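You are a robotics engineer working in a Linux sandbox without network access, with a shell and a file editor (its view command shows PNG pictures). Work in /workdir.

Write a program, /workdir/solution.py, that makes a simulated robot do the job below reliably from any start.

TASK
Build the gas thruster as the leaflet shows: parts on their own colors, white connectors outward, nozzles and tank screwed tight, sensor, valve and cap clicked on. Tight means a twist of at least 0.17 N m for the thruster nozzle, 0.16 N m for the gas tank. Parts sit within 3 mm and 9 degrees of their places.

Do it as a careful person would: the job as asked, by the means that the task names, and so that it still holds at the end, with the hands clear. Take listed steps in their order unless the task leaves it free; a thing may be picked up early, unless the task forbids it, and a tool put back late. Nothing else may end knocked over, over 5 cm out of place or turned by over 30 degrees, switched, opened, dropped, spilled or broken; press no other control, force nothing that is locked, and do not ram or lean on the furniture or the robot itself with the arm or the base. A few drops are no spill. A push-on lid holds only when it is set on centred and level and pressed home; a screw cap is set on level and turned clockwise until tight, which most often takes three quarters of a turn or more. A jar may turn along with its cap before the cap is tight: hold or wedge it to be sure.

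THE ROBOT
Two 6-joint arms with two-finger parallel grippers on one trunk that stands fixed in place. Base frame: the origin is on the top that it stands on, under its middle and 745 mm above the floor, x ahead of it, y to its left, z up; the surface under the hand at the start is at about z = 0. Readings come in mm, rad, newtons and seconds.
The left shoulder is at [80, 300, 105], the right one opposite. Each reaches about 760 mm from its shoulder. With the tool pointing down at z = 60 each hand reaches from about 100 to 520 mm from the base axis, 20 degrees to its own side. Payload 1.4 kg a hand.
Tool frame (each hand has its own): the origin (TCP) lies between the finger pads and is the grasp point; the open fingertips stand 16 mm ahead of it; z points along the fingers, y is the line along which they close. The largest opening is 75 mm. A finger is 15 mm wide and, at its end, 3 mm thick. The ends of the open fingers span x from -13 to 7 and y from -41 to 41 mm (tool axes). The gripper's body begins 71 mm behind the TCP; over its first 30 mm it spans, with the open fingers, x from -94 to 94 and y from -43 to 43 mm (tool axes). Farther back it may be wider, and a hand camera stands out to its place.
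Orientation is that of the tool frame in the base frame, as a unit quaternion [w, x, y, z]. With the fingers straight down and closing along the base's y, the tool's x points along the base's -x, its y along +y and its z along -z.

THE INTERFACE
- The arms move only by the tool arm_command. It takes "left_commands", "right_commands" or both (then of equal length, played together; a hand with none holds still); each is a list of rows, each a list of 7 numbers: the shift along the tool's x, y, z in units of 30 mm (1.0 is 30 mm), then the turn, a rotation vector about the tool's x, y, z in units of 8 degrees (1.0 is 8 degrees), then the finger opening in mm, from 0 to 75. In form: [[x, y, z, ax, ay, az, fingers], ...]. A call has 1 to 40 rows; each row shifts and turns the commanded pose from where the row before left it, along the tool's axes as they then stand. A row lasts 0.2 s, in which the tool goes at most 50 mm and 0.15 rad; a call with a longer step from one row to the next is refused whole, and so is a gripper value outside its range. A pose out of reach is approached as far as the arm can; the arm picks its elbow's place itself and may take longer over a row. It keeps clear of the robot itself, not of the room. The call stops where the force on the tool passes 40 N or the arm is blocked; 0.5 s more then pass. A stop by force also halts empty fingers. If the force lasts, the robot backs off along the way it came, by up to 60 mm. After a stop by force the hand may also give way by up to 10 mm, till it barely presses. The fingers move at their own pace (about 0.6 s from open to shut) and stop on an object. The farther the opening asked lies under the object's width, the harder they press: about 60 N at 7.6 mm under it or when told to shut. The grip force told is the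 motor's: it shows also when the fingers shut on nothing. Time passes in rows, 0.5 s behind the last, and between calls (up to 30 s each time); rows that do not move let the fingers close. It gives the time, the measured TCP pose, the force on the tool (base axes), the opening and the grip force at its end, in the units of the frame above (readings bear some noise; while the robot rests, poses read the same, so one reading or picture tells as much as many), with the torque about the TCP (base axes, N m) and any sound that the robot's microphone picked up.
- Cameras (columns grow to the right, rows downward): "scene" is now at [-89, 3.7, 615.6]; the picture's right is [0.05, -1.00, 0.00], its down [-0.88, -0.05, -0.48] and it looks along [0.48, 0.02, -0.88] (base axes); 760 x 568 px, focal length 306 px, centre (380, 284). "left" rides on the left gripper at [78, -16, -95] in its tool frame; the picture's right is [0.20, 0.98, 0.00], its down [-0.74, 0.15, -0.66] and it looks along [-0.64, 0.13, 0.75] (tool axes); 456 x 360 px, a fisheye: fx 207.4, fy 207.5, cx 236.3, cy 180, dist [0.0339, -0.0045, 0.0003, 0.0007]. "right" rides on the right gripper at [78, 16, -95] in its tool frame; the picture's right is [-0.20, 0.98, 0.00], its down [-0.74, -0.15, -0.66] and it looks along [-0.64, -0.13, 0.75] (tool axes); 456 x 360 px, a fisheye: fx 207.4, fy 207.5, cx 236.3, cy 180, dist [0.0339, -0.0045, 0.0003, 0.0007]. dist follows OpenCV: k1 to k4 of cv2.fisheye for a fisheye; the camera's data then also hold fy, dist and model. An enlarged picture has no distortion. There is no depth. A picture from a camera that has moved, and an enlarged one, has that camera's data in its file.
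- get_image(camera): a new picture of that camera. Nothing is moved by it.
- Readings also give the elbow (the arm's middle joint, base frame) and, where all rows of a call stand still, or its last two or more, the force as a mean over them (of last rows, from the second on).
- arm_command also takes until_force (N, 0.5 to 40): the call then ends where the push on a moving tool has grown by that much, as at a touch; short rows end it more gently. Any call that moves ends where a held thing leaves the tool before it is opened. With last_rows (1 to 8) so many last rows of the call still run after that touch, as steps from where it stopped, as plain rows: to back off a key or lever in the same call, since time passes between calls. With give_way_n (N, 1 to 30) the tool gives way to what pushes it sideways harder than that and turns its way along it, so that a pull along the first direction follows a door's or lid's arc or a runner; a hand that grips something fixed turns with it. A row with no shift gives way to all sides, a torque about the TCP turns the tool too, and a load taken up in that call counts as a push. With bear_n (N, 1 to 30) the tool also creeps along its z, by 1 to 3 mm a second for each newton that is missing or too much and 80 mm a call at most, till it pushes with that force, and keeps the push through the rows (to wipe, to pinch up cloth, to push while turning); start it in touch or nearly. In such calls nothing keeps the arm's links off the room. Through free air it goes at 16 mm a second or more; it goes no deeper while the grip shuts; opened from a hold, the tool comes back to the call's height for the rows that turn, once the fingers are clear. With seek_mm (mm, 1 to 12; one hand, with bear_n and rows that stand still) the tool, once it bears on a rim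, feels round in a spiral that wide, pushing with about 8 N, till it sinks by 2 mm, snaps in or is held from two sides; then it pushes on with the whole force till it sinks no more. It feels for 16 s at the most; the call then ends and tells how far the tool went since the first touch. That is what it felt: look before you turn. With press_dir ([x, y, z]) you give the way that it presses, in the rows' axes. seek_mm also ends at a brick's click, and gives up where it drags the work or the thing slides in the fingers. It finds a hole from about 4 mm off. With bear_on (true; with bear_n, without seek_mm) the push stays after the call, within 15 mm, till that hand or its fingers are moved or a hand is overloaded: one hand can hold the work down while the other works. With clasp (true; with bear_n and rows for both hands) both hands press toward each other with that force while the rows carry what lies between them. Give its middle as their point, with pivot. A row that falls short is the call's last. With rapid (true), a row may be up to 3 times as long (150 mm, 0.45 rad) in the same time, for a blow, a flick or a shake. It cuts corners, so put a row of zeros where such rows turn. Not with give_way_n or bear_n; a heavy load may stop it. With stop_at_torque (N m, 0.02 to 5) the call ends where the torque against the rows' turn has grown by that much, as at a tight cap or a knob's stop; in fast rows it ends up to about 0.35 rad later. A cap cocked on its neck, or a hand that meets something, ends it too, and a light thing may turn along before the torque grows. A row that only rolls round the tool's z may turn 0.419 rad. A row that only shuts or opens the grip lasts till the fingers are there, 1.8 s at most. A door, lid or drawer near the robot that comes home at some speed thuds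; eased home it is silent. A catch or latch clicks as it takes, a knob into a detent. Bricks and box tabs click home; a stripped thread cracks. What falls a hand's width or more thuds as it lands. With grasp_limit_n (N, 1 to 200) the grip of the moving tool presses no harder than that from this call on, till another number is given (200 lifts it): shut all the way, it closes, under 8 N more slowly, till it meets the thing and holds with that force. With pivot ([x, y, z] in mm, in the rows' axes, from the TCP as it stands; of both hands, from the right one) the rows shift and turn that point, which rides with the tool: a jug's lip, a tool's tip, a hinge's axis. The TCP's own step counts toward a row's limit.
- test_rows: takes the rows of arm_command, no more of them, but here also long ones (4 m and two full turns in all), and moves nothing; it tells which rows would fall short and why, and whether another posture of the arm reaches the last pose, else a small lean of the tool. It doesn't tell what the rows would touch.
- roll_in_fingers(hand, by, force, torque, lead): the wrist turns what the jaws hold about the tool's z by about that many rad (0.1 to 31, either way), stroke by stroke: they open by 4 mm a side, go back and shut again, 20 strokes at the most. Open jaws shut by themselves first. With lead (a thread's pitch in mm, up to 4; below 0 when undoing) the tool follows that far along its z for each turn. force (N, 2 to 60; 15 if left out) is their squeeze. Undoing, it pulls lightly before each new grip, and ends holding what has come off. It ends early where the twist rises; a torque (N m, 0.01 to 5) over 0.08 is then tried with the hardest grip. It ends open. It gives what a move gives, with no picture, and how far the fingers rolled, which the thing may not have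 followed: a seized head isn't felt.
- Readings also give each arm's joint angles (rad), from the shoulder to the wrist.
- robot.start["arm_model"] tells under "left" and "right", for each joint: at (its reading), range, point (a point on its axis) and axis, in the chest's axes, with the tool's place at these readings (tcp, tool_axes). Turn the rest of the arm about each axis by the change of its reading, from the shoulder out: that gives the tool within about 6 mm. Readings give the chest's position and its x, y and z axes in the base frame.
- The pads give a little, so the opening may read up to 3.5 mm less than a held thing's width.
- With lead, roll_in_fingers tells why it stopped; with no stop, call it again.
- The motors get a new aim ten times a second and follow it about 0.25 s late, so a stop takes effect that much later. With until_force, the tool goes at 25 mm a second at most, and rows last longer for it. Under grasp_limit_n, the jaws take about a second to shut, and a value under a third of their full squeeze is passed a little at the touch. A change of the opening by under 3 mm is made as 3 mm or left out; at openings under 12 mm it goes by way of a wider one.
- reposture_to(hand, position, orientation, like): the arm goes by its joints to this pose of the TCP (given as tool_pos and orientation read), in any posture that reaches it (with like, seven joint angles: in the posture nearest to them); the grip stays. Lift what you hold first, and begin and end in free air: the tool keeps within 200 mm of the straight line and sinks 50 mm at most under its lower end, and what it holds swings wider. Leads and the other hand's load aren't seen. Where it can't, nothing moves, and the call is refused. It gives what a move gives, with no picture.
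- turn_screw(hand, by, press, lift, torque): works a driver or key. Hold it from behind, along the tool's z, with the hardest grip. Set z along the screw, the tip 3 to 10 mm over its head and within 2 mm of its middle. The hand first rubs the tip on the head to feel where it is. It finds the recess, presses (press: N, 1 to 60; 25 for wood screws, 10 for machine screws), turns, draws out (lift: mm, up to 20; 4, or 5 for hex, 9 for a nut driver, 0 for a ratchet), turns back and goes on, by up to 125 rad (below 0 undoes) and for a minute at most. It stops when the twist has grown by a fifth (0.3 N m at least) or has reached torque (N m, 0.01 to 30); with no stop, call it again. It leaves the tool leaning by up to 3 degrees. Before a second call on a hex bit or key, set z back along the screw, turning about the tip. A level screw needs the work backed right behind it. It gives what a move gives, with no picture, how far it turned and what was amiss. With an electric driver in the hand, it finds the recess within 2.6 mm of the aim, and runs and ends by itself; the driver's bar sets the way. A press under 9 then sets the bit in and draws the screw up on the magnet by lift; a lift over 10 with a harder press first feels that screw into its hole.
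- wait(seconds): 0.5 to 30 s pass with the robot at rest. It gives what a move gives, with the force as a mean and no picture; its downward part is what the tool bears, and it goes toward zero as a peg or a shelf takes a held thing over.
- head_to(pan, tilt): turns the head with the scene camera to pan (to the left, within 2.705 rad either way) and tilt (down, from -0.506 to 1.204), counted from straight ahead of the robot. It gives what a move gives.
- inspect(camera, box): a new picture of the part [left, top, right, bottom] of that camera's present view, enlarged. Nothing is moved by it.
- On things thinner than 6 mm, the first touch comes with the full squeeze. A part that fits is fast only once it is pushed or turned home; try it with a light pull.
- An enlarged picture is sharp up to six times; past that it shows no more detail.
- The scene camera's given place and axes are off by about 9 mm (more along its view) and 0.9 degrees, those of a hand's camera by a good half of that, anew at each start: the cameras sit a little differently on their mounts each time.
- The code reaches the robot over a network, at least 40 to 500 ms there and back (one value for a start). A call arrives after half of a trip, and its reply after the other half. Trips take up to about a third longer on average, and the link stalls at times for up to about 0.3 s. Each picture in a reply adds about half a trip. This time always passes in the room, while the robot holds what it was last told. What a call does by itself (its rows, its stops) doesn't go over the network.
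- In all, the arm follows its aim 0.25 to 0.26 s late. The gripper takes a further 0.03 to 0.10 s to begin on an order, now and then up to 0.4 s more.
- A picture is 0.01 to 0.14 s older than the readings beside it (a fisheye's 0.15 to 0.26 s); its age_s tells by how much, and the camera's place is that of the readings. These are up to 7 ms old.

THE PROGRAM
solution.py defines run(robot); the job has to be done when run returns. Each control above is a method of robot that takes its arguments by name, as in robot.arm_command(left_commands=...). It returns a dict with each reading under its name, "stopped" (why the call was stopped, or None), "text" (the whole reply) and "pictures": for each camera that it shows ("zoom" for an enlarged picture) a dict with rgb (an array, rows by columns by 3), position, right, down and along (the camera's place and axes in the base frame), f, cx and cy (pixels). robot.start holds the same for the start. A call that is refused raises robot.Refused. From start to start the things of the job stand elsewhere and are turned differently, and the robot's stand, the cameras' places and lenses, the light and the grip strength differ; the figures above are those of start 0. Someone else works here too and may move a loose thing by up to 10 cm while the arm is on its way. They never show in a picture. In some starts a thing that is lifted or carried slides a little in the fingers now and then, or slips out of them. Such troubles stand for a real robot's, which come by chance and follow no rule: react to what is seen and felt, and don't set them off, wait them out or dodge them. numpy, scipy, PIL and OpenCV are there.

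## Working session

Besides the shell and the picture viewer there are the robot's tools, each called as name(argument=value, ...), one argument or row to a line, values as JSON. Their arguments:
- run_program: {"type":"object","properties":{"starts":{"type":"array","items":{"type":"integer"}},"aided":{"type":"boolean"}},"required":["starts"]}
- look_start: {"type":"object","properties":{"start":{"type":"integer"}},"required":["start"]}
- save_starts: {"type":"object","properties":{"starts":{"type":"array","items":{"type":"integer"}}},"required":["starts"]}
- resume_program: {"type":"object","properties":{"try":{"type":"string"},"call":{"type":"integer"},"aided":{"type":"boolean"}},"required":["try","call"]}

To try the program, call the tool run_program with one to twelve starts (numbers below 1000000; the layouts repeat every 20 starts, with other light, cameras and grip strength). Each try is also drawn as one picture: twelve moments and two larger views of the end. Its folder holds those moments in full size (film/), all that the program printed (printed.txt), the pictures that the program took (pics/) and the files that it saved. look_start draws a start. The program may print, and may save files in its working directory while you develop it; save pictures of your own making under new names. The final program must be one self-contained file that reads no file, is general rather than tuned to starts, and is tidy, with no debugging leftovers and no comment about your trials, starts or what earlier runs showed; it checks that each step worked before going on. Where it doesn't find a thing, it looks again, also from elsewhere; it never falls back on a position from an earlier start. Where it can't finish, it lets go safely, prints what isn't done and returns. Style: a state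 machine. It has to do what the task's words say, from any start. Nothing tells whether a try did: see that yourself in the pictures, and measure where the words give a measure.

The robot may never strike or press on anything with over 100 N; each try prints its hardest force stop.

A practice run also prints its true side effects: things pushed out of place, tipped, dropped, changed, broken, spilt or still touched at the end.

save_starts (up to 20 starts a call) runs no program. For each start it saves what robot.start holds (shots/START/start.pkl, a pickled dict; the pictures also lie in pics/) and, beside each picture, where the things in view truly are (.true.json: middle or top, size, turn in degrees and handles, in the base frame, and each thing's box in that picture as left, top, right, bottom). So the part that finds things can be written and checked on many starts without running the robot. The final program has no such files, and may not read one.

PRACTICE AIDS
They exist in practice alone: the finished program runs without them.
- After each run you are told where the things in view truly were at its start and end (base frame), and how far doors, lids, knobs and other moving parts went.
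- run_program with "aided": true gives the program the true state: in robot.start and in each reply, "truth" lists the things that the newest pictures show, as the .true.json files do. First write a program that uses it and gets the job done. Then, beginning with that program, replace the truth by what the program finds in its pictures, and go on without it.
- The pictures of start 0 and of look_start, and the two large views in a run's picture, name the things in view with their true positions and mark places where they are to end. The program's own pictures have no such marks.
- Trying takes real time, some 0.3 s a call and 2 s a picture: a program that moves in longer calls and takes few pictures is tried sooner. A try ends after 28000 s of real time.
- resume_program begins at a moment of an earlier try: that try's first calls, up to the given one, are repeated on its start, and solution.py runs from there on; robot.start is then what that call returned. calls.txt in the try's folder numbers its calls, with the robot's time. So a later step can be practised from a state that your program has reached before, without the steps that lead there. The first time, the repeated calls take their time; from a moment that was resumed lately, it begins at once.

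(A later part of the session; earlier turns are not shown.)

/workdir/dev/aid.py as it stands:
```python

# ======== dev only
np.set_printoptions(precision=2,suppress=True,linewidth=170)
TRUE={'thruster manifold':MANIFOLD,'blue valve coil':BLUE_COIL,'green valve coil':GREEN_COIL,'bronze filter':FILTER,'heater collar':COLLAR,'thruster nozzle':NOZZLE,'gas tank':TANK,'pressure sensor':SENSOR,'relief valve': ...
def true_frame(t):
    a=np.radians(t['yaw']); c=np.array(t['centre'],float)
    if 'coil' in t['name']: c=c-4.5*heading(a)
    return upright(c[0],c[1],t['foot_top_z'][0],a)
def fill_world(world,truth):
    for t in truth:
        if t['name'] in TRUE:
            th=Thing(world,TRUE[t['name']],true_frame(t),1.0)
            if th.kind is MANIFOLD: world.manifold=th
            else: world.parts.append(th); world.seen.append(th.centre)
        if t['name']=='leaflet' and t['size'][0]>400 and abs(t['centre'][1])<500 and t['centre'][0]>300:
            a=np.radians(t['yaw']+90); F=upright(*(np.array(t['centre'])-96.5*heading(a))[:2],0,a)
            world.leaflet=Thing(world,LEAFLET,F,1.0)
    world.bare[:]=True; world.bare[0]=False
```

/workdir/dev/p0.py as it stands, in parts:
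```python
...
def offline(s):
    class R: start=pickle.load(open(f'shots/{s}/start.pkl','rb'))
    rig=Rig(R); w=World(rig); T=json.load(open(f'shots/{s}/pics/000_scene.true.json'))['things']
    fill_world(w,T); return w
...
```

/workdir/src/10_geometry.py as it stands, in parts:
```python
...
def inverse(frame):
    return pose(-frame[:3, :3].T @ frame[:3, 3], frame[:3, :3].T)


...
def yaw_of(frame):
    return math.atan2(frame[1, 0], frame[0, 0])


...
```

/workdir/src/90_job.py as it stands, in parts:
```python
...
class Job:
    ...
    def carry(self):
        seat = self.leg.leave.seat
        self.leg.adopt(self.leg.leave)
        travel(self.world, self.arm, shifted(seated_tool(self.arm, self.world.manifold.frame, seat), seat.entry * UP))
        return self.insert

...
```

```bash
cd /workdir && cat src/90_job.py src/65_sighting.py
```

```text
# ---------------------------------------------------------------- the job

PATIENCE = 16  # troubles in a row after which the job is given up
SEARCHES = 4  # for the same missing part
SURE = 0.58  # the merit from which a part counts as found beyond doubt


class Job:
    """The state machine. Each state is a method that does one thing and returns the next state."""

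    def __init__(self, robot):
        self.world = World(Rig(robot))
        self.steps = leaflet_steps()  # the seats that are still to be done
        self.leg = None
        self.begun = None  # a part that is on its seat but not yet found to be home, with that seat
        self.fastened = False  # whether that part has been clicked on or tightened
        self.manifold_lost, self.searches = True, 0
        self.trouble, self.troubles = None, 0

    def run(self):
        state = self.find_kit
        while state:
            try:
                state = state()
            except Trouble as trouble:
                print(f"Trouble: {trouble}.")
                self.trouble, self.troubles = trouble, self.troubles + 1
                state = self.recover if self.troubles < PATIENCE else self.give_up

    @property
    def arm(self):
        return self.leg.take.arm

    def find_kit(self):
        """Find the leaflet, which stands in the arms' way, and the manifold."""
        world = self.world
        for camera in vantages(world, thorough=True):
            if camera is world.rig.head and (world.leaflet or find_leaflet(world)) and find_manifold(world):
                self.manifold_lost = False
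                return self.take_stock if world.parts else self.search
        raise Trouble("the manifold is not found" if world.leaflet else "the leaflet is not found")

    def search(self):
        """Look over the table for the parts that are lacking, more thoroughly each time."""
        world, thorough, first = self.world, self.searches > 0, not self.world.parts
        self.searches += 1
        focus = world.misses[-1] if world.misses else world.manifold.centre
        unseen = within_range(world, CELLS)
        if thorough:
            world.tumbled |= world.lacking(SURE)
            world.misses.clear()
        for camera in vantages(world, thorough):
            if thorough:
                examine(world, camera.look(world.manifold.centre, 120))
            for _ in sweep(world, camera, unseen.copy() if thorough else unseen, focus):
                if not first and not world.lacking(SURE):
                    break
            if not world.lacking(SURE):
                break
        return self.take_stock

    def take_stock(self):
        """Get the hands clear and turn to what is needed next."""
        world = self.world
        for arm in world.rig.arms:
            park(world, arm)
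        if self.manifold_lost:
            return self.find_kit
        if self.leg and self.arm.load:
            return self.put_back
        self.leg = None
        if not self.steps:
            return self.finish
        return self.search if world.lacking() and self.searches < 2 else self.choose

    def choose(self):
        world = self.world
        seats = [seat for seat in self.steps[0] if any(part.kind is seat.kind for part in world.loose_parts)]
        if not seats and not self.begun:
            return self.search_with_hands if self.searches < SEARCHES else self.give_up
        self.leg = plan_regrip(world, *self.begun) if self.begun else plan_leg(world, seats)
        return self.fetch if self.arm.calibrated else self.learn_arm

    def learn_arm(self):
        calibrate(self.world, self.arm)
        return self.take_stock

    def search_with_hands(self):
        for arm in self.world.rig.arms:
            if not arm.calibrated and np.linalg.norm(self.world.manifold.centre - arm.chain.foot) < 600:
                calibrate(self.world, arm)
                park(self.world, arm)
        return self.search

    def fetch(self):
        leg, arm = self.leg, self.arm
        reach_for(self.world, leg.part, leg.take)
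        if isinstance(leg.take.grasp, Touch):
            return self.draw_clear
        close_on(arm, leg.part, leg.take.grasp)
        leg.part.merit, leg.snaps = 1.0, self.world.rig.snaps
        if self.begun:
            return self.lift_off if comes_off(arm) else self.fasten
        lift(self.world, arm, leg.take.way)
        if not check_load(self.world, arm):
            set_down(self.world, leg.take)
            raise Trouble(f"the {leg.part.kind.name} did not sit well in the fingers")
        return self.carry if leg.leave.seat else self.set_aside

    def draw_clear(self):
        """Draw a part that cannot be gripped where it lies to a better place, and have it found anew."""
        leg = self.leg
        drag(self.arm, (leg.leave.place - leg.take.place)[:3, 3], leg.take.way)
        leg.part.put(leg.leave.place, 20.0)
        raise Lost(leg.part, "had to be drawn over the table")

    def set_aside(self):
        self.leg.adopt(self.leg.leave)
        set_down(self.world, self.leg.leave)
        return self.take_stock

    def carry(self):
        seat = self.leg.leave.seat
        self.leg.adopt(self.leg.leave)
        travel(self.world, self.arm, shifted(seated_tool(self.arm, self.world.manifold.frame, seat), seat.entry * UP))
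        return self.insert

    def insert(self):
        seat, part = self.leg.leave.seat, self.leg.part
        self.leg.tries, self.leg.snaps = self.leg.tries + 1, self.world.rig.snaps
        enter(self.world, self.arm, seat)
        part.seat, part.screwed = shifted(seat.home, seat.loose * UP), 0.0
        self.begun, self.fastened = (part, seat), False
        return self.fasten

    def fasten(self):
        part, seat = self.begun
        if seat.pitch:
            screw(self.arm, self.leg.leave)
        elif seat.loose:
            click(self.arm, self.leg.snaps)
        part.seat, self.fastened = seat.home, True
        let_go(self.arm, self.leg.leave.opening)
        self.arm.slide(shifted(self.arm.tool, self.leg.leave.way), rest=2)
        return self.verify

    def verify(self):
        """See whether the part is home, from further viewpoints if it doesn't seem so."""
        (part, seat), sightings = self.begun, 0
        for _ in seat_views(self.world, self.arm):
            seen = check_seat(self.world, self.arm, part, seat)
            if seen is None:
                continue
            part.seat, sightings, off = seen, sightings + 1, difference(seen, seat.home)
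            if self.fastened and np.linalg.norm(off[:3]) < 2.2 and np.linalg.norm(off[3:]) < math.radians(7):
                return self.tick_off
            if not self.fastened:
                return self.take_stock
            if sightings == 2:
                break
        self.fastened = False
        if sightings:
            raise Trouble(f"the {part.kind.name} is not home")
        self.begun = None
        raise Lost(part, "is not on its seat")

    def tick_off(self):
        self.steps[0].remove(self.begun[1])
        self.steps = [step for step in self.steps if step]
        self.begun, self.troubles = None, 0
        return self.take_stock

    def lift_off(self):
        """Take the load up from its seat, to try anew."""
        seat, part = self.leg.leave.seat, self.leg.part
        part.seat, self.begun = None, None
        height = foot_offset(self.arm, seated_tool(self.arm, self.world.manifold.frame, seat))[2]
        self.arm.slide(shifted(self.arm.tool, max(seat.entry - height, 0) * UP), 4.0, rest=2)
        self.world.manifold.loosen(4)
        if self.manifold_lost:
            return self.take_stock
        return self.insert if self.leg.tries < 3 else self.put_back

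    def put_back(self):
        """Set the load down on the table, to take it anew."""
        self.world.snags.append(self.leg.leave.tool)
        self.leg.tries = 0
        hold = plan_stop(self.world, self.leg)
        self.leg.adopt(hold)
        set_down(self.world, hold)
        return self.take_stock

    def recover(self):
        """After a trouble: see what the hand holds, and get it clear."""
        world, leg, lost = self.world, self.leg, getattr(self.trouble, "thing", None)
        self.manifold_lost |= lost is world.manifold
        if leg is None:
            return self.take_stock
        arm = self.arm
        arm.take_aim()
        if lost is leg.part:
            if not self.begun and lost in world.parts:
                world.forget(lost)
                self.searches = 0
            arm.load = None
        if arm.load and self.begun and not comes_off(arm):
            let_go(arm, leg.leave.opening)
        if arm.load:
            return self.lift_off if leg.tries or self.begun else self.take_stock
        world.snags.append(leg.leave.tool if self.begun else leg.take.tool)
        arm.set_fingers(min(max(leg.take.opening, arm.reading("finger_gap") + 6), 75))
        withdraw(arm)
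        return self.verify if self.begun and not self.manifold_lost else self.take_stock

    def finish(self):
        print("The thruster is built.")

    def give_up(self):
        """Let go safely, get the hands clear and tell what is left."""
        for arm in self.world.rig.arms:
            if arm.load and not self.begun:
                with contextlib.suppress(Trouble):
                    self.put_back()
            with contextlib.suppress(Trouble):
                let_go(arm, max(arm.opening, min(arm.reading("finger_gap") + 12, 75)))
                withdraw(arm)
                park(self.world, arm)
        print("Not done:", ", ".join(seat.kind.name for step in self.steps for seat in step))


def run(robot):
    Job(robot).run()
# ---------------------------------------------------------------- sighting known things

WINDOWS = (14, 10, 7, 5, 3, 3)  # pixels within which edges are sought, round by round


def sight(world, picture, thing, radius, tilt=1.0):
    """Fit a thing within radius of where it is believed to be; None if it isn't there."""
    shape = world.assembly() if thing is world.manifold else thing.kind.shape
    blockers, frame, best = world.blockers_of(picture.camera, thing), thing.frame, None
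    for turn in (0, 0.06, -0.06, 0.15, -0.15, 0.28, -0.28) if thing.turns else (0,):
        start, _ = search(picture, shape, nudged(frame, np.array([0, 0, 0, 0, 0, turn])), radius, blockers, 3.0)
        deviation = spread((radius, radius, 1 + 3 * tilt), (tilt, tilt, 5 if thing.turns else 0.01))
        found = fit([picture], shape, start, deviation, blockers, WINDOWS)
        best = found if best is None or found.count > best.count else best
        if best.support > 0.72:
            break
    if thing is not world.manifold and best.support > 0.35:
        change, best = tell_apart(picture, thing.kind, best, blockers, thing.kind in world.tumbled, bias=5)
        if change is not None:
            thing.put(frame @ change, 10.0)
    return best if best.support > 0.5 and best.count >= 25 else None


def tell_apart(picture, kind, found, blockers, tumbled, bias=0.0):
    """Try the other ways to lie that look much the same; gives the change to the best one, and its fit."""
    if not tumbled:
        turns = [] if kind.round else [rotation((0, 0, quarter * math.pi / 2)) for quarter in (1, 2, 3)]
    elif kind.round:
        turns = [] if kind in (FILTER, TANK, COLLAR) else [rotation((math.pi, 0, 0))]
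    else:
        turns = Rotation.create_group("O").as_matrix()

    def rate(one):
        return one.evidence * math.sqrt(painted(picture, kind, one.frame, blockers) + 0.01)

    middle, best = pose(kind.height / 2 * UP), (rate(found) + bias, None, found)
    for change in (middle @ pose(matrix=turn) @ inverse(middle) for turn in turns):
        if kind.round or (found.frame @ change)[2, 0] > -0.7:
            other = fit([picture], kind.shape, found.frame @ change, spread(2, 1), blockers, WINDOWS[2:])
            best = max(best, (rate(other), change, other), key=lambda one: one[0])
    return best[1:]


def patch_in_view(picture, kind, frame, blockers=()):
    """The points of a part's tinted surface that a picture should show."""
    points = carry(frame, kind.patch)
    hidden = [shape.hides(place, picture.eye, points, -1.0) for shape, place in [(kind.shape, frame), *blockers]]
    return points[~np.any(hidden, 0)]


def painted(picture, kind, frame, blockers):
    """The share of a part's tinted surface that has its tint in a picture."""
    pixels = picture.project(patch_in_view(picture, kind, frame, blockers))
    return picture.sample(pixels, np.float32(picture.mask(kind.tint))).mean() if len(pixels) else 0.0


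def check(world, arm, thing, radius=None, tilt=0.5):
    """Look at a thing with a hand's camera; gives its pose as seen from there."""
    radius = radius or thing.doubt
    picture = arm.look(thing.centre, min(0.75 * thing.kind.size, 105) + radius)
    found = sight(world, picture, thing, radius, tilt)
    frame = found and world.observe(picture, thing, found)
    if frame is None:
        raise Lost(thing)
    return frame


def check_load(world, arm):
    """Measure how the load sits in the fingers, unless most of it is hidden; false if it sits badly."""
    part, tool = arm.load, arm.tool
    picture = arm.look(part.centre, 0.7 * part.kind.size + 5)
    picture.frame = arm.true_mount(arm.errors)
    blockers = [(shape, inverse(tool) @ frame) for shape, frame in world.blockers_of(arm, part)]
    centre = pose((0, 0, part.kind.height / 2))
    shape, prior = Group([(part.kind.shape, inverse(centre))]), arm.grip @ centre
    if len(picture.trace(shape, prior, blockers)[0]) < 24:
        return True
    deviation, best, rating = spread((1.5, 0.7, 2), (1, 4, 1.5)), None, -np.inf
    for aside, slide, pitch in itertools.product((0, -3, 3), (0, 1.5, 3, 5, 8), (0, -0.07, 0.07)):
        if aside and best.support > 0.65:
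            break
        start = nudged(prior, np.array([*(aside, 0, 0) - slide * tool[2, :3], 0, pitch, 0]))
        found = fit([picture], shape, start, deviation, blockers, WINDOWS[1:], prior)
        value = found.support - 0.02 * np.linalg.norm(difference(found.frame, prior) / deviation)
        best, rating = (found, value) if value > rating else (best, rating)
    if best.support < 0.45:
        return False
    arm.grip = best.frame @ inverse(centre)
    return True


def check_seat(world, arm, part, seat):
    """Measure how a part sits on its seat; gives its pose on the manifold, or None if it isn't seen there."""
    world.manifold.loosen(4)
    manifold = check(world, arm, world.manifold)
    picture = arm.look(part.centre, 0.75 * part.kind.size + 6)
    home, blockers = manifold @ seat.home, world.blockers_of(arm, part)
    deviation = spread((0.6, 0.6, 4), (2, 2, 5 if part.turns else 0.01))
    fits = [fit([picture], part.kind.shape, shifted(home, height * UP), deviation, blockers, WINDOWS)
            for height in {0, 2, 4, 6, 9, round(part.seat[2, 3] - seat.home[2, 3]), seat.guide}]
    found = max(fits, key=lambda one: one.support * min(one.count, 60))
    return inverse(manifold) @ found.frame if found.support > 0.45 and found.count >= 20 else None
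```

```bash
cd /workdir && grep -l "leant" runs/02[5-9]*/log.txt runs/03*/log.txt 2>/dev/null; grep -h -o "the [a-z ]* leant on [^'\"]*" runs/02[5-9]*/log.txt runs/03*/log.txt | sort | uniq -c; cat dev/trace.py | head -80; cat dev/lg.sh
```

```text
runs/027_start65/log.txt
      1 the left forearm leant on something, up to 15 N

# ======== dev tracing
import pickle, json, time as _time
np.set_printoptions(precision=2,suppress=True,linewidth=170)
_LOG=open('log.txt','w'); _N=[0]; _RIG=[None]; _DEPTH=[0]; _QUIET=[0]
def say(*a):
    r=_RIG[0]; print('[%d %.0fs]'%(_N[0],r.readings['time_s'] if r else 0)+' '*_DEPTH[0],*a,file=_LOG,flush=True)
_call=Rig.call
def _traced(self,name,**k):
    _RIG[0]=self; _N[0]+=1
    r=_call(self,name,**k)
    if 'truth' in r:
        self.truth=r['truth']
        if r.get('pictures'): json.dump(r['truth'],open('t_%04d.json'%_N[0],'w'))
    extra={a:b for a,b in r.items() if not a.startswith(('left','right','chest','head','stopped in')) and 'of its own' not in a and a not in('pictures','truth','text','time_s','stopped')}
    extra.pop('taken',0); extra.pop('stops so far',0)
    if r.get('stopped') or extra:
        say('   *',name,{a:b for a,b in k.items() if not a.endswith('commands')},str(r.get('stopped'))[:150],extra)
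    self.last=r
    return r
Rig.call=_traced
def _overlay(pic,shape,frame,blockers,tag):
    im=np.clip(pic.rgb,0,255).astype(np.uint8).copy()
    P,N,C,u,st=pic.trace(shape,frame,blockers)
    if len(u):
        off,s=find_edges(pic,u,unit(st),C,3)
        for a,o,k in zip(u,off,s): cv2.circle(im,tuple(np.int32(a)),1,(255,0,255) if abs(o)<1.2 and k>.015 else (0,255,255),-1)
    cv2.putText(im,tag,(3,14),0,.5,(255,255,0),1)
    cv2.imwrite('o_%04d.jpg'%_N[0],im[...,::-1])
_fit=fit
def fit(pics,shape,frame,dev,blockers=(),*a,**k):
    f=_fit(pics,shape,frame,dev,blockers,*a,**k)
    if getattr(fit,'n',-1)!=_N[0] or f.support*min(f.count,60)>fit.last.support*min(fit.last.count,60):
        if not _QUIET[0]: _overlay(pics[0],shape,f.frame,blockers,'%d s%.2f n%d'%(_N[0],f.support,f.count))
        fit.last=f; fit.n=_N[0]
    return f
def tw(t): return np.r_[t[:3],np.degrees(t[3:])]
def _sn(): return 's%.2f n%d'%(fit.last.support,fit.last.count) if hasattr(fit,'last') else ''
def _wrap(name,after=None,before=None):
    f=globals()[name]
    def g(*a,**k):
        b=before(*a,**k) if before else None
        _DEPTH[0]+=1
        try: r=f(*a,**k)
        except Trouble as e: _DEPTH[0]-=1; say(name,'FAILED:',e,_sn() if 'check' in name else ''); raise
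        _DEPTH[0]-=1
        if after: say(name,*after(r,b,*a,**k))
        return r
    globals()[name]=g
def hs(h): return f'{h.arm.name[0]} TOUCH {(h.tool@pose((0,0,16)))[:3,3]} z{h.tool[:3,2]} y{h.tool[:3,1]} at{h.place[:2,3].round()}' if isinstance(h.grasp,Touch) else f'{h.arm.name[0]} tilt{h.grasp.tilt} lev{h.grasp.level} spin{h.grasp.spin}'+(' across' if h.grasp.across else '')+(' slant' if h.grasp.slant else '')+(' tips' if h.grasp.depth!=PADS else '')+(f' stroke{np.degrees(h.stroke):.0f}' if h.stroke else '')+f' at{h.place[:2,3].round()} c{h.cost:.1f}'
def _FT(arm): return 'F',np.array(arm.reading('wrist_force')),'Tz',arm.reading('wrist_torque')[2]
_wrap('check',lambda r,b,world,arm,thing,*a,**k:(arm.name[0],thing.kind.name,_sn(),'moved',tw(difference(thing.frame,b))[[0,1,5]],'local',tw(difference(r,thing.frame))),lambda world,arm,thing,*a,**k:thing.frame)
_wrap('check_load',lambda r,b,world,arm:(arm.load.kind.name,'' if r else 'FAILED',_sn(),'gap',arm.reading('finger_gap'),'change',tw(difference(arm.grip,b))),lambda world,arm:arm.grip)
_wrap('check_seat',lambda r,b,*a:(_sn(),r is not None and tw(difference(r,a[3].home))))
_wrap('close_on',lambda r,b,arm,part,grasp:('gap',arm.reading('finger_gap'),'grip vs plan',tw(difference(arm.grip,inverse(grasp.frame)))[:3]))
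_wrap('sink',lambda r,b,arm,target,bottom,*a,**k:('to',bottom,a,k,'calls',_N[0]-b,'foot',foot_offset(arm,target),'lead',arm.lead[:3],*_FT(arm)),lambda *a,**k:_N[0])
_wrap('wiggle',lambda r,b,arm,target,reach:(reach,'foot',foot_offset(arm,target),'lead',arm.lead[:3]))
_wrap('comes_off',lambda r,b,arm:(r,(arm.tool-b)[:3,3]),lambda arm:arm.tool)
_wrap('click',lambda r,b,arm,n:('calls',_N[0]-b),lambda arm,n:_N[0])
_adv=Stroke.advance
def _advance(self,step,**k):
    b=self.arm.tool; s=self.swept; r=_adv(self,step,**k)
    say('  turn %.0f/%.0f total %.0f'%(np.degrees(self.swept-s),np.degrees(step),np.degrees(self.part.screwed)),'moved',(self.arm.tool-b)[:3,3],'lag %.1f'%np.degrees(self.arm.lead[5]),*_FT(self.arm)); return r
Stroke.advance=_advance
for _n in ('plan_leg','plan_regrip'): _wrap(_n,lambda r,b,*a:('%.1fs'%(_time.process_time()-b),r.part.kind.name,hs(r.take),'->',hs(r.leave),'SEAT' if r.leave.seat else 'STOP'),lambda *a:_time.process_time())
_ease=Arm.ease_to
def _ease_to(self,aim,rest=0):
    b=self.tool; r=_ease(self,aim,rest)
    if rest: say('  ease moved',tw(difference(self.tool,b)),'lead',self.lead[:3],*_FT(self))
    return r
Arm.ease_to=_ease_to
_take_aim=Arm.take_aim
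def _take_aim_(self):
    b=self.tool; _take_aim(self); d=tw(difference(self.tool,b))
    if np.abs(d[:3]).max()>2.5: say('  take_aim moved',d,*_FT(self))
Arm.take_aim=_take_aim_
def _state(n):
    f=getattr(Job,n)
    def g(self):
        say('==',n.upper())
#!/bin/bash
# lg.sh DIR FROM TO [width]: log lines of these calls, without the state names
awk -v a=$2 -v b=$3 '{n=substr($1,2)+0; if(n>=a&&n<=b) print}' /workdir/runs/$1/log.txt | grep -v "== " | sed 's/  */ /g; s/ local .*//' | cut -c1-${4:-190}grep: runs/03*/log.txt: No such file or directory
```

```bash
cd /workdir && for d in runs/027_*; do echo "== $d"; cat $d/printed.txt | cut -c1-200; done; cat dev/p0.py
```

```text
== runs/027_start63
Trouble: the blue coil is not where it was.
Trouble: the blue coil or something by it is in the way of the fingers.
Trouble: the blue coil did not come between the fingers.
The thruster is built.
== runs/027_start65
Trouble: the right arm fell short.
Trouble: the green coil is not where it was.
Trouble: the manifold is not seen well by the left hand.
Trouble: the blue coil or something by it is in the way of the fingers.
Trouble: the blue coil has left the fingers.
Trouble: the blue coil had to be drawn over the table.
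Trouble: the blue coil had to be drawn over the table.
Trouble: the left arm fell short.
Trouble: the blue coil has left the fingers.
Trouble: the blue coil is not where it was.
The thruster is built.
== runs/027_start67
Trouble: the blue coil is not where it was.
The thruster is built.
== runs/027_start68
The thruster is built.
== runs/027_start69
Trouble: the green coil is not where it was.
The thruster is built.
== runs/027_start71
Trouble: the nozzle is not where it was.
The thruster is built.
== runs/027_start74
The thruster is built.
== runs/027_start77
Trouble: the nozzle is not where it was.
Trouble: the right arm cannot reach that far.
The thruster is built.
== runs/027_start78
Trouble: the cap does not click.
Trouble: the cap does not click.
Trouble: the cap does not click.
The thruster is built.
== runs/027_start79
The thruster is built.
== runs/027_start90
Trouble: the green coil or something by it is in the way of the fingers.
Trouble: no way is found to bring the blue coil to its place.
Trouble: no way is found to bring the blue coil to its place.
Trouble: no way is found to bring the blue coil to its place.
Trouble: no way is found to bring the blue coil to its place.
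Trouble: no way is found to bring the blue coil to its place.
Trouble: no way is found to bring the blue coil to its place.
Trouble: no way is found to bring the blue coil to its place.
Trouble: no way is found to bring the blue coil to its place.
Trouble: no way is found to bring the blue coil to its place.
Trouble: no way is found to bring the blue coil to its place.
Trouble: no way is found to bring the blue coil to its place.
Trouble: no way is found to bring the blue coil to its place.
Trouble: no way is found to bring the blue coil to its place.
Trouble: no way is found to bring the blue coil to its place.
Trouble: no way is found to bring the blue coil to its place.
Trouble: no way is found to bring the blue coil to its place.
Not done: blue coil, nozzle, nozzle, nozzle, nozzle, cap, valve, sensor, filter, tank, collar
== runs/027_start93
Trouble: the collar had to be drawn over the table.
Trouble: the green coil had to be drawn over the table.
Trouble: the collar had to be drawn over the table.
Trouble: the green coil has left the fingers.
Trouble: the green coil did not sit well in the fingers.
Trouble: the green coil did not come between the fingers.
Trouble: the green coil did not come between the fingers.
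Trouble: the green coil had to be drawn over the table.
Trouble: the green coil had to be drawn over the table.
Trouble: the tank has left the fingers.
Trouble: the collar or something by it is in the way of the fingers.
The thruster is built.
exec(open('/workdir/dev/lib.py').read()); exec(open('/workdir/dev/aid.py').read())
import time
def offline(s):
    class R: start=pickle.load(open(f'shots/{s}/start.pkl','rb'))
    rig=Rig(R); w=World(rig); T=json.load(open(f'shots/{s}/pics/000_scene.true.json'))['things']
    fill_world(w,T); return w
def set_offline(a,q):
    T=a.chain.forward(q)[0]; x,y,z,ww=Rotation.from_matrix(T[:3,:3]).as_quat()
    a.rig.readings={**a.rig.readings,a.name+'_tool_pos':T[:3,3],a.name+'_orientation':[ww,x,y,z],a.name+'_joint angles':np.insert(q,2,0)}
def park_offline(w):
    for a in w.rig.arms: set_offline(a,PARKED)
def hs(h): return f'{h.arm.name[0]} TOUCH {(h.tool@pose((0,0,16)))[:3,3]-h.place[:3,3]} z{h.tool[:3,2]} y{h.tool[:3,1]}' if isinstance(h.grasp,Touch) else f'{h.arm.name[0]}{h.grasp.tilt}'+('x' if h.grasp.across else '')+('s' if h.grasp.slant else '')+('t' if h.grasp.depth!=PADS else '')+(f'/{np.degrees(h.stroke):.0f}' if h.stroke else '')
def simulate(w,steps):
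    out=[]
    for step in steps:
        n=0
        while step:
            for k in {x.kind for x in step}:
                if not any(p.kind is k and p.seat is None for p in w.parts): step[:]=[x for x in step if x.kind is not k]; out.append('absent '+k.name)
            if not step: break
            try: leg=plan_leg(w,step)
            except Trouble as e: out.append('NONE:'+step[0].kind.name); step.pop(0); continue
            out.append(f'{leg.part.kind.name[:2]}:{hs(leg.take)}'+('' if leg.leave.seat else '>'+('LIE' if leg.leave.place[2,2]<.7 else 'SET')+str(leg.leave.place[:2,3].round()))+(f'/{np.degrees(leg.leave.stroke):.0f}' if leg.leave.stroke else '')+f'({leg.cost:.0f})')
            if leg.leave.seat: leg.part.seat=leg.leave.seat.home; step.remove(leg.leave.seat); n=0
            else:
                leg.part.put(leg.leave.place,1); n+=1
                if n>4: out.append('LOOP'); step.pop(0); n=0
    return out
if __name__=='__main__':
  for s in map(int,sys.argv[1:]):
    w=offline(s); park_offline(w); t=time.time()
    out=simulate(w,leaflet_steps()); print(s,'%.0fs'%(time.time()-t),*out,flush=True)
```

```bash
cd /workdir && sed -n 80,140p dev/trace.py; cat dev/aid.py | head -40; grep -n "" runs/027_start90/log.txt | sed -n 1,75p | cut -c1-170
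```

```text
        say('==',n.upper())
        try: return f(self)
        except Trouble as e: say('TROUBLE',e); raise
    g.__name__=n; setattr(Job,n,g)
for _n,_f in list(vars(Job).items()):
    if callable(_f) and _n not in('run','__init__') and _f.__code__.co_argcount==1 and _f.__code__.co_name==_n: _state(_n)

_examine=examine
def examine(world,picture):
    before=list(world.parts); _QUIET[0]=1; _examine(world,picture); _QUIET[0]=0
    new=[p for p in world.parts if p not in before]
    if new:
        say('  found',picture.camera.name,*['%s(%.0f,%.0f)%s m%.2f'%(p.kind.name,*p.centre[:2],'' if p.frame[2,2]>.7 else ' UPSIDE' if p.frame[2,2]<-.7 else ' LYING',p.merit) for p in new],*['-'+p.kind.name for p in before if p not in world.parts])
_wrap('find_manifold',lambda r,b,world:(r,_sn(),r and (world.manifold.centre,np.degrees(yaw_of(world.manifold.frame)).round())))
_wrap('find_leaflet',lambda r,b,world:(r,))
_apart=tell_apart
def tell_apart(picture,kind,found,*a,**k):
    q=_QUIET[0]; _QUIET[0]=1; r=_apart(picture,kind,found,*a,**k); _QUIET[0]=q
    if r[0] is not None and not q: say('  lookalike',tw(difference(r[0],np.eye(4)))[3:],'e%.0f -> %.0f'%(found.evidence,r[1].evidence))
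    return r
_settle=Arm.settle
def _settle_(self,target,*a,**k):
    _settle(self,target,*a,**k)
    if self.distance(target)>2.5: say('  unsettled',tw(difference(self.tool,target)),'lead',tw(self.lead),'q',self.joints,*_FT(self),self.rig.last['text'][:200].replace('\n',' '))
Arm.settle=_settle_
_plan_path=plan_path
def plan_path(world,arm,goal):
    path=_plan_path(world,arm,goal); plan_path.last=path
    return path
_go=go
def go(world,arm,posture):
    b=arm.joints; known=arm.aim_known
    try: _go(world,arm,posture)
    finally:
        e=difference(arm.tool,arm.forward(posture)[0])
        if np.linalg.norm(e[:3])>7 and arm.tool[2,3]<170:
            say('  go off',tw(e),'dq',arm.joints-posture,'known',known,'rows',len(plan_path.last),*_FT(arm))
            if np.linalg.norm(e[:3])>15:
                for q in [b,*plan_path.last]: say('     ',arm.forward(q)[0][:3,3].round(),q)

# ======== dev only
np.set_printoptions(precision=2,suppress=True,linewidth=170)
TRUE={'thruster manifold':MANIFOLD,'blue valve coil':BLUE_COIL,'green valve coil':GREEN_COIL,'bronze filter':FILTER,'heater collar':COLLAR,'thruster nozzle':NOZZLE,'gas tank':TANK,'pressure sensor':SENSOR,'relief valve':VALVE,'fill port cap':CAP}
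def true_frame(t):
    a=np.radians(t['yaw']); c=np.array(t['centre'],float)
    if 'coil' in t['name']: c=c-4.5*heading(a)
    return upright(c[0],c[1],t['foot_top_z'][0],a)
def fill_world(world,truth):
    for t in truth:
        if t['name'] in TRUE:
            th=Thing(world,TRUE[t['name']],true_frame(t),1.0)
            if th.kind is MANIFOLD: world.manifold=th
            else: world.parts.append(th); world.seen.append(th.centre)
        if t['name']=='leaflet' and t['size'][0]>400 and abs(t['centre'][1])<500 and t['centre'][0]>300:
            a=np.radians(t['yaw']+90); F=upright(*(np.array(t['centre'])-96.5*heading(a))[:2],0,a)
            world.leaflet=Thing(world,LEAFLET,F,1.0)
    world.bare[:]=True; world.bare[0]=False
1:[0 0s] == FIND_KIT
2:[1 0s] find_leaflet True
3:[3 0s] find_manifold True s1.00 n434 (array([229.42, 193.88,  20.88]), np.float64(170.0))
4:[3 0s] == SEARCH
5:[4 0s]   found scene blue coil(401,258) m0.98 sensor(465,133) m0.86 green coil(347,309) m0.86 nozzle(514,252) m0.84 nozzle(249,-4) m0.77 nozzle(447,298) m0.74 cap(393,1
6:[5 0s]   found scene collar(13,-123) m0.95 green coil(91,-79) m0.91 nozzle(217,-93) m0.76 tank(120,21) m0.44
7:[7 0s]   found scene blue coil(401,258) m0.99 sensor(465,133) m0.88 blue coil(630,139) m0.70 cap(393,140) m0.69 valve(627,232) m0.64 -blue coil -sensor -cap
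8:[8 0s]   found scene green coil(91,-79) m0.94 nozzle(249,-4) m0.77 -nozzle -green coil
9:[17 0s]   found scene blue coil(630,139) m0.71 valve(627,232) m0.65 -blue coil -valve
10:[26 23s]   found scene sensor(465,134) m0.88 nozzle(448,298) m0.75 blue coil(630,139) m0.73 filter(455,377) m0.65 -nozzle -filter -sensor -blue coil
11:[28 23s]   found scene nozzle(249,-4) m0.80 -nozzle
12:[45 48s] == TAKE_STOCK
13:[45 48s] == CHOOSE
14:[45 48s] plan_leg 0.9s blue coil l tilt0 lev20 spin0 at[402. 258.] c1.2 -> l tilt0 lev20 spin0 at[298. 226.] c2.3 SEAT
15:[45 48s] == LEARN_ARM
16:[48 54s] check l manifold s0.97 n415 moved [-0.22  1.72 -0.05] local [-0.08  0.07  0.05  0.06  0.06 -0.  ]
17:[51 59s] check l manifold s0.90 n360 moved [ 6.4  -2.06 -0.42] local [ 0.1   0.04  0.17 -0.1  -0.07 -0.04]
18:[54 64s] check l manifold s0.92 n359 moved [ 2.74 -0.32 -0.06] local [ 0.12 -0.24  0.35  0.05  0.14  0.06]
19:[57 67s] check l manifold s0.98 n387 moved [ 0.17 -0.01 -0.03] local [-0.07 -0.25 -0.29 -0.04  0.1  -0.09]
20:[60 71s] check l manifold s0.97 n406 moved [ 0.14  0.46 -0.02] local [ 0.03  0.08 -0.24 -0.06  0.04 -0.09]
21:[63 76s] check l manifold s0.99 n423 moved [ 0.18 -0.04  0.  ] local [ 0.03 -0.19  0.02 -0.14  0.05  0.07]
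22:[66 80s] check l manifold s0.93 n360 moved [-0.1  -0.    0.02] local [ 0.29 -0.72  0.21 -0.31 -0.27 -0.18]
23:[69 83s] check l manifold s0.96 n399 moved [ 0.19 -0.1  -0.01] local [ 0.72 -0.51 -0.11 -0.08 -0.06 -0.1 ]
24:[69 83s] == TAKE_STOCK
25:[71 87s] == CHOOSE
26:[71 87s] plan_leg 0.9s blue coil l tilt0 lev20 spin0 at[411. 256.] c1.2 -> l tilt0 lev20 spin0 at[307. 225.] c2.3 SEAT
27:[71 87s] == FETCH
28:[74 92s] check l blue coil s0.95 n113 moved [ 0.48 -0.98  0.4 ] local [ 0.08 -0.01 -0.2  -0.29  0.2   0.41]
29:[82 100s] close_on gap 23.2 grip vs plan [-0.02 -0.   -0.44]
30:[85 103s] check_load blue coil  s0.84 n81 gap 23.2 change [-0.21 -0.15  0.16  0.3   0.07 -0.28]
31:[85 103s] == CARRY
32:[86 107s] == INSERT
33:[87 107s] check_load blue coil  s0.66 n63 gap 23.2 change [-0.24  0.13  0.3  -0.07 -0.17  0.46]
34:[88 107s] check l manifold s0.96 n334 moved [ 0.04 -0.05 -0.  ] local [-0.   -0.    0.24 -0.04 -0.05 -0.01]
35:[96 116s] sink to -7.0 () {'first': 8} calls 3 foot [ 0.54 -0.22 12.15] lead [-0.72  0.78 -3.33] F [0.9 0.5 0.6] Tz -0.01
36:[97 122s] wiggle 7.0 foot [1.06 0.15 8.  ] lead [-0.94  0.03  1.15]
37:[99 124s] sink to -7.0 () {} calls 2 foot [ 0.11 -0.12 -1.35] lead [-1.23  0.26 -5.64] F [-0.5  0.   4.2] Tz 0.01
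38:[99 124s] == FASTEN
39:[102 129s] == VERIFY
40:[103 129s]  check l manifold s0.98 n429 moved [0.13 0.03 0.14] local [-0.05  0.03  0.23  0.06  0.09 -0.01]
41:[104 129s] check_seat s0.82 n71 [-0.01 -0.05 -1.3  -1.05 -0.16 -0.62]
42:[104 129s] == TICK_OFF
43:[104 129s] == TAKE_STOCK
44:[105 132s] == CHOOSE
45:[105 132s] plan_leg 0.5s green coil l tilt9 lev20 spin180 at[ 98. -78.] c1.7 -> l tilt9 lev20 spin180 at[169. 162.] c3.0 SEAT
46:[105 132s] == FETCH
47:[108 140s] check l green coil s0.79 n120 moved [ 0.9  -0.45  0.25] local [-0.23 -0.07 -0.65 -0.48 -0.46  0.25]
48:[117 149s]   unsettled [ 1.04  0.12  6.23 -0.39 -0.14 -0.14] lead [ -5.95   0.03 -18.73   1.45   0.53   0.51] q [ 1.5   0.44  1.62  1.15  1.43 -1.7 ] F [-0.7 -0.1  0.9
49:[117 149s] TROUBLE the green coil or something by it is in the way of the fingers
50:[117 149s] == RECOVER
51:[120 154s] == TAKE_STOCK
52:[121 161s] == SEARCH
53:[122 161s]   found scene green coil(98,-79) m0.74 nozzle(257,-5) m0.82 -nozzle
54:[126 161s]   found scene tank(128,21) m0.46 -tank
55:[132 161s]   found scene sensor(474,130) m0.89 -sensor
56:[157 203s]   found scene filter(466,373) m0.65 -filter
57:[157 203s] == TAKE_STOCK
58:[157 203s] == CHOOSE
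59:[157 203s] plan_leg 0.7s green coil l tilt0 lev20 spin180 slant at[ 98. -79.] c4.5 -> l tilt0 lev20 spin180 at[169. 161.] c2.2 SEAT
60:[157 203s] == FETCH
61:[160 212s] check l green coil s0.83 n120 moved [ 0.39 -0.15  0.39] local [-0.22 -0.17 -0.76 -0.1  -0.51  0.38]
62:[164 218s] close_on gap 23.2 grip vs plan [ 0.08 -0.   -0.64]
63:[167 221s] check_load green coil  s0.81 n77 gap 23.2 change [ 3.26 -0.18  0.91 -0.14 -0.19 -1.34]
64:[167 221s] == CARRY
65:[168 228s] == INSERT
66:[169 228s] check_load green coil  s0.66 n67 gap 23.2 change [ 0.01  0.05  0.1   0.23  0.74 -0.03]
67:[170 228s] check l manifold s1.00 n243 moved [-0.13  0.03 -0.09] local [-0.18 -0.13 -0.26 -0.03  0.08 -0.09]
68:[179 239s] sink to -7.0 () {'first': 8} calls 4 foot [ 0.62 -1.45 -0.93] lead [-1.48  1.64 -3.06] F [ 1.8 -0.1  5.7] Tz -0.05
69:[179 239s] == FASTEN
70:[182 243s] == VERIFY
71:[183 243s]  check l manifold s0.98 n341 moved [-0.19 -0.68  0.01] local [-0.01  0.19 -0.43  0.17  0.01  0.02]
72:[184 243s] check_seat s0.90 n94 [ 0.26  0.26 -0.19  0.52 -1.16 -0.35]
73:[184 243s] == TICK_OFF
74:[184 243s] == TAKE_STOCK
75:[185 246s] == CHOOSE
```

View /workdir/shots/10/pics/000_scene.png

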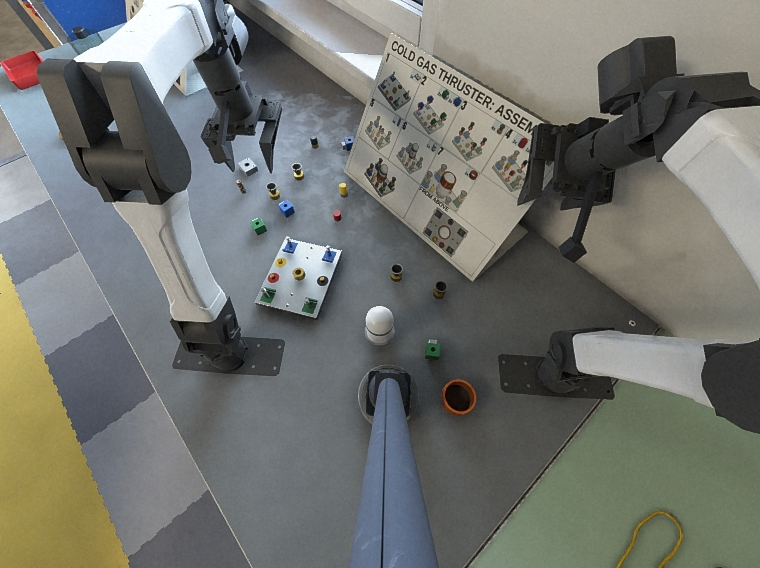

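```bash
cd /workdir && cat dev/lib.py; cat > /tmp/a.py <<'E'
exec(open('/workdir/dev/p0.py').read().split("if __name__")[0])
for s in range(20):
    try: w=offline(s)
    except Exception as e: print(s,e); continue
    if not w.leaflet: print(s,'no leaflet'); continue
    F=w.leaflet.frame
    near=[(p.kind.name,carry(inverse(F),p.centre).round()) for p in w.parts]
    near=[(n,c) for n,c in near if c[0]>-70 and abs(c[1])<330]
    print(s,F[:2,3].round(),np.degrees(yaw_of(F)).round(),near)
E
python3 /tmp/a.py; sed -n 1,60p src/70_survey.py
```

```text
import glob,sys,json,pickle,os
for _f in sorted(glob.glob('/workdir/src/*.py')): exec(compile(open(_f).read(),_f,'exec'))
np.set_printoptions(precision=2,suppress=True,linewidth=170)
def load(f):
    p=json.load(open(f.replace('.png','.json')))
    p['rgb']=cv2.imread(f)[...,::-1].copy()
    return p
def overlay(pic,items,S=2,blockers=()):
    im=cv2.resize(np.clip(pic.rgb,0,255).astype(np.uint8),None,fx=S,fy=S,interpolation=cv2.INTER_CUBIC)
    for shape,frame in items:
        P,N,C,u,st=pic.trace(shape,frame,blockers)
        if len(u)==0: continue
        off,s=find_edges(pic,u,unit(st),C,3)
        for a,o,k in zip(u,off,s):
            cv2.circle(im,tuple(np.int32(a*S)),1,(255,0,255) if abs(o)<1.2 and k>.015 else (0,255,255),-1)
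    return im
def sheet(ims,cols,size=None,out='/workdir/pics/a.png',labels=None):
    size=size or max(ims[0].shape[:2]); rows=(len(ims)+cols-1)//cols
    h=max(int(im.shape[0]*size/max(im.shape[:2])) for im in ims)
    W=np.zeros((rows*h,cols*size,3),np.uint8)
    for k,im in enumerate(ims):
        s=size/max(im.shape[:2]); im=cv2.resize(im,(int(im.shape[1]*s),int(im.shape[0]*s)),interpolation=cv2.INTER_AREA)
        if labels: cv2.putText(im,str(labels[k]),(3,14),0,.5,(255,255,0),1)
        W[(k//cols)*h:,(k%cols)*size:][:im.shape[0],:im.shape[1]]=im
    cv2.imwrite(out,W[...,::-1])
0 [524.  99.] 1.0 [('green coil', array([-55., -52.,  12.])), ('sensor', array([-41.,  47.,  16.]))]
1 no leaflet
2 [532. 170.] 0.0 [('tank', array([ -34., -309.,   27.]))]
3 no leaflet
4 [543. -79.] 46.0 [('nozzle', array([-38., 178.,  17.]))]
5 [481.  -7.] 45.0 [('collar', array([ -68., -306.,   14.])), ('nozzle', array([-66., -81.,  17.])), ('valve', array([-35., 206.,  14.]))]
6 [483. 101.] 1.0 [('blue coil', array([-47., -20.,  12.])), ('tank', array([ -24., -314.,   27.])), ('sensor', array([-33., 177.,  16.]))]
7 [532. 170.] 0.0 [('sensor', array([-36., 267.,  16.]))]
8 [533. -73.] 44.0 [('collar', array([ -66., -262.,   14.])), ('valve', array([-57., 264.,  14.]))]
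9 [480.  -9.] 44.0 [('nozzle', array([ -53., -217.,   17.])), ('nozzle', array([ -65., -301.,   17.])), ('cap', array([ -38., -158.,   10.]))]
10 [389. -10.] -44.0 [('blue coil', array([ 71., 271.,  12.])), ('nozzle', array([ -69., -181.,   17.])), ('sensor', array([-45., 154.,  16.]))]
11 [481.  -9.] 45.0 [('nozzle', array([-62., 102.,  17.])), ('nozzle', array([-49.,  51.,  17.])), ('tank', array([ -52., -303.,   27.])), ('sensor', array([-48., 220.,  16.]))]
12 [451.  91.] 4.0 [('blue coil', array([140., 269.,  12.])), ('nozzle', array([-34., 235.,  17.])), ('sensor', array([-57., 326.,  16.])), ('cap', array([-49., -82.,  10.]))]
13 [497. -45.] 47.0 [('filter', array([-41., 240.,  18.])), ('valve', array([-68.,  39.,  14.]))]
14 [478. -23.] 41.0 []
15 [510. -36.] 45.0 [('nozzle', array([-55., 260.,  17.]))]
16 [539. -69.] 45.0 [('valve', array([-18., 260.,  14.]))]
17 [539. -69.] 45.0 [('green coil', array([ -56., -156.,   12.])), ('nozzle', array([ 35., 252.,  17.])), ('nozzle', array([ -46., -291.,   17.]))]
18 [539. -69.] 45.0 [('blue coil', array([-45.,  12.,  12.])), ('green coil', array([ -32., -139.,   12.])), ('nozzle', array([ 32., 291.,  17.])), ('tank', array([ -46., -316.,   27.])), ('sensor', array([-51., 100.,  16.]))]
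19 [527. -63.] 45.0 [('nozzle', array([-51., -57.,  17.]))]
# ---------------------------------------------------------------- finding things anew

def readings_at(picture, image, points, places):
    """For each place (x, y, yaw): what the image has where these points of a thing there would be."""
    flat = (points[:, 0] + 1j * points[:, 1]) * np.exp(1j * places[:, 2:]) + places[:, :1] + 1j * places[:, 1:2]
    pixels = picture.project(np.stack(np.broadcast_arrays(flat.real, flat.imag, points[:, 2]), -1))
    return picture.sample(pixels, image) * picture.shows(pixels)[..., None]


def best_places(rate, places, steps, count):
    """The best of the places that lie apart, each made finer; gives their scores and frames."""
    scores, best = np.concatenate([rate(chunk) for chunk in np.array_split(places, len(places) // 400 + 1)]), []
    for _ in range(count):
        place = places[np.argmax(scores)]
        alike = np.abs(np.column_stack([places[:, :2] - place[:2], wrap(places[:, 2] - place[2])])) < 2.5 * steps
        scores[alike.all(1)] = -np.inf
        for scale in (1, 0.4, 0.15):
            near = place + grid(*[np.linspace(-1, 1, 7)] * 3) * steps * scale
            place = near[np.argmax(rate(near))]
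        best.append((rate(place[None])[0], upright(place[0], place[1], 0, place[2])))
    return sorted(best, key=lambda one: -one[0])


def guess_leaflet(picture, blockers):
    """Where the leaflet stands, by the dark patches on its page; None if it isn't seen."""
    page = np.random.default_rng(0).uniform((0, -205, 5), (0, 205, 295), (400, 3))
    ink = np.any([(page[:, 1] > y0) & (page[:, 1] < y1) & (page[:, 2] > z0) & (page[:, 2] < z1)
                  for y0, y1, z0, z1 in PRINT], 0)
    table = grid([-14], np.arange(-190, 200, 12), [0])
    points, paper = np.vstack([carry(SHEET, page), table]), np.append(~ink, np.zeros(len(table)))
    far = picture.eye + 2000 * picture.rays(grid(*[np.arange(4, side, 8) for side in picture.size]))
    free = ~np.any([shape.hides(frame, picture.eye, far, 8.0) for shape, frame in blockers], 0)
    free = cv2.resize(np.float32(free.reshape(picture.size // 8).T), picture.size)
    grey = np.log(picture.blurred(2).mean(-1) + 20) - np.log(picture.blurred(14).mean(-1) + 20)
    layers = np.dstack([np.clip(grey, -0.3, 0.3), free])

    def rate(places):
        values, weights = np.moveaxis(readings_at(picture, layers, points, places), -1, 0)
        values, marks = (weights * (one - (weights * one).sum(1, keepdims=True) / (weights.sum(1, keepdims=True) + 1))
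                         for one in (values, paper))
        return np.sum(unit(values) * unit(marks), 1) * np.sqrt(weights.mean(1))

    places = grid(np.arange(200, 760, 20), np.arange(-600, 600, 20), np.arange(-1.2, 1.25, 0.12))
    bearings = np.arctan2(places[:, 1] - picture.eye[1], places[:, 0] - picture.eye[0])
    score, frame = best_places(rate, places[np.abs(places[:, 2] - bearings) < 0.7], np.array([20, 20, 0.12]), 6)[0]
    if score > 0.48:
        return fit([picture], LEAFLET.shape, frame, spread((10, 10, 0.1), (0.01, 0.01, 2)), blockers, (7, 5, 4, 3))


def guess_manifold(picture):
    """Frames in which the manifold's coloured places fall on their colours, the likeliest first."""
    tints = [BLUE_TINT] * 2 + [GREEN_TINT] * 2 + [RED_TINT, YELLOW_TINT]
    points = np.array([(*place, PLATE_TOP + 3) for place in
                       (*STEMS["blue"], *STEMS["green"], STUDS["cap"], STUDS["sensor"])])
    masks = [cv2.GaussianBlur(np.float32(picture.mask(tint)), (0, 0), 2) for tint in tints]
    anchors = [(picture.on_level(pixel, PLATE_TOP + 3), point) for point, tint in zip(points[:4], tints)
               for pixel in spots(picture, tint, 5)]
    places = np.array([(*(anchor - rotation((0, 0, yaw)) @ point)[:2], yaw) for anchor, point in anchors
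                       for yaw in np.arange(0, math.tau, 0.08)])
```

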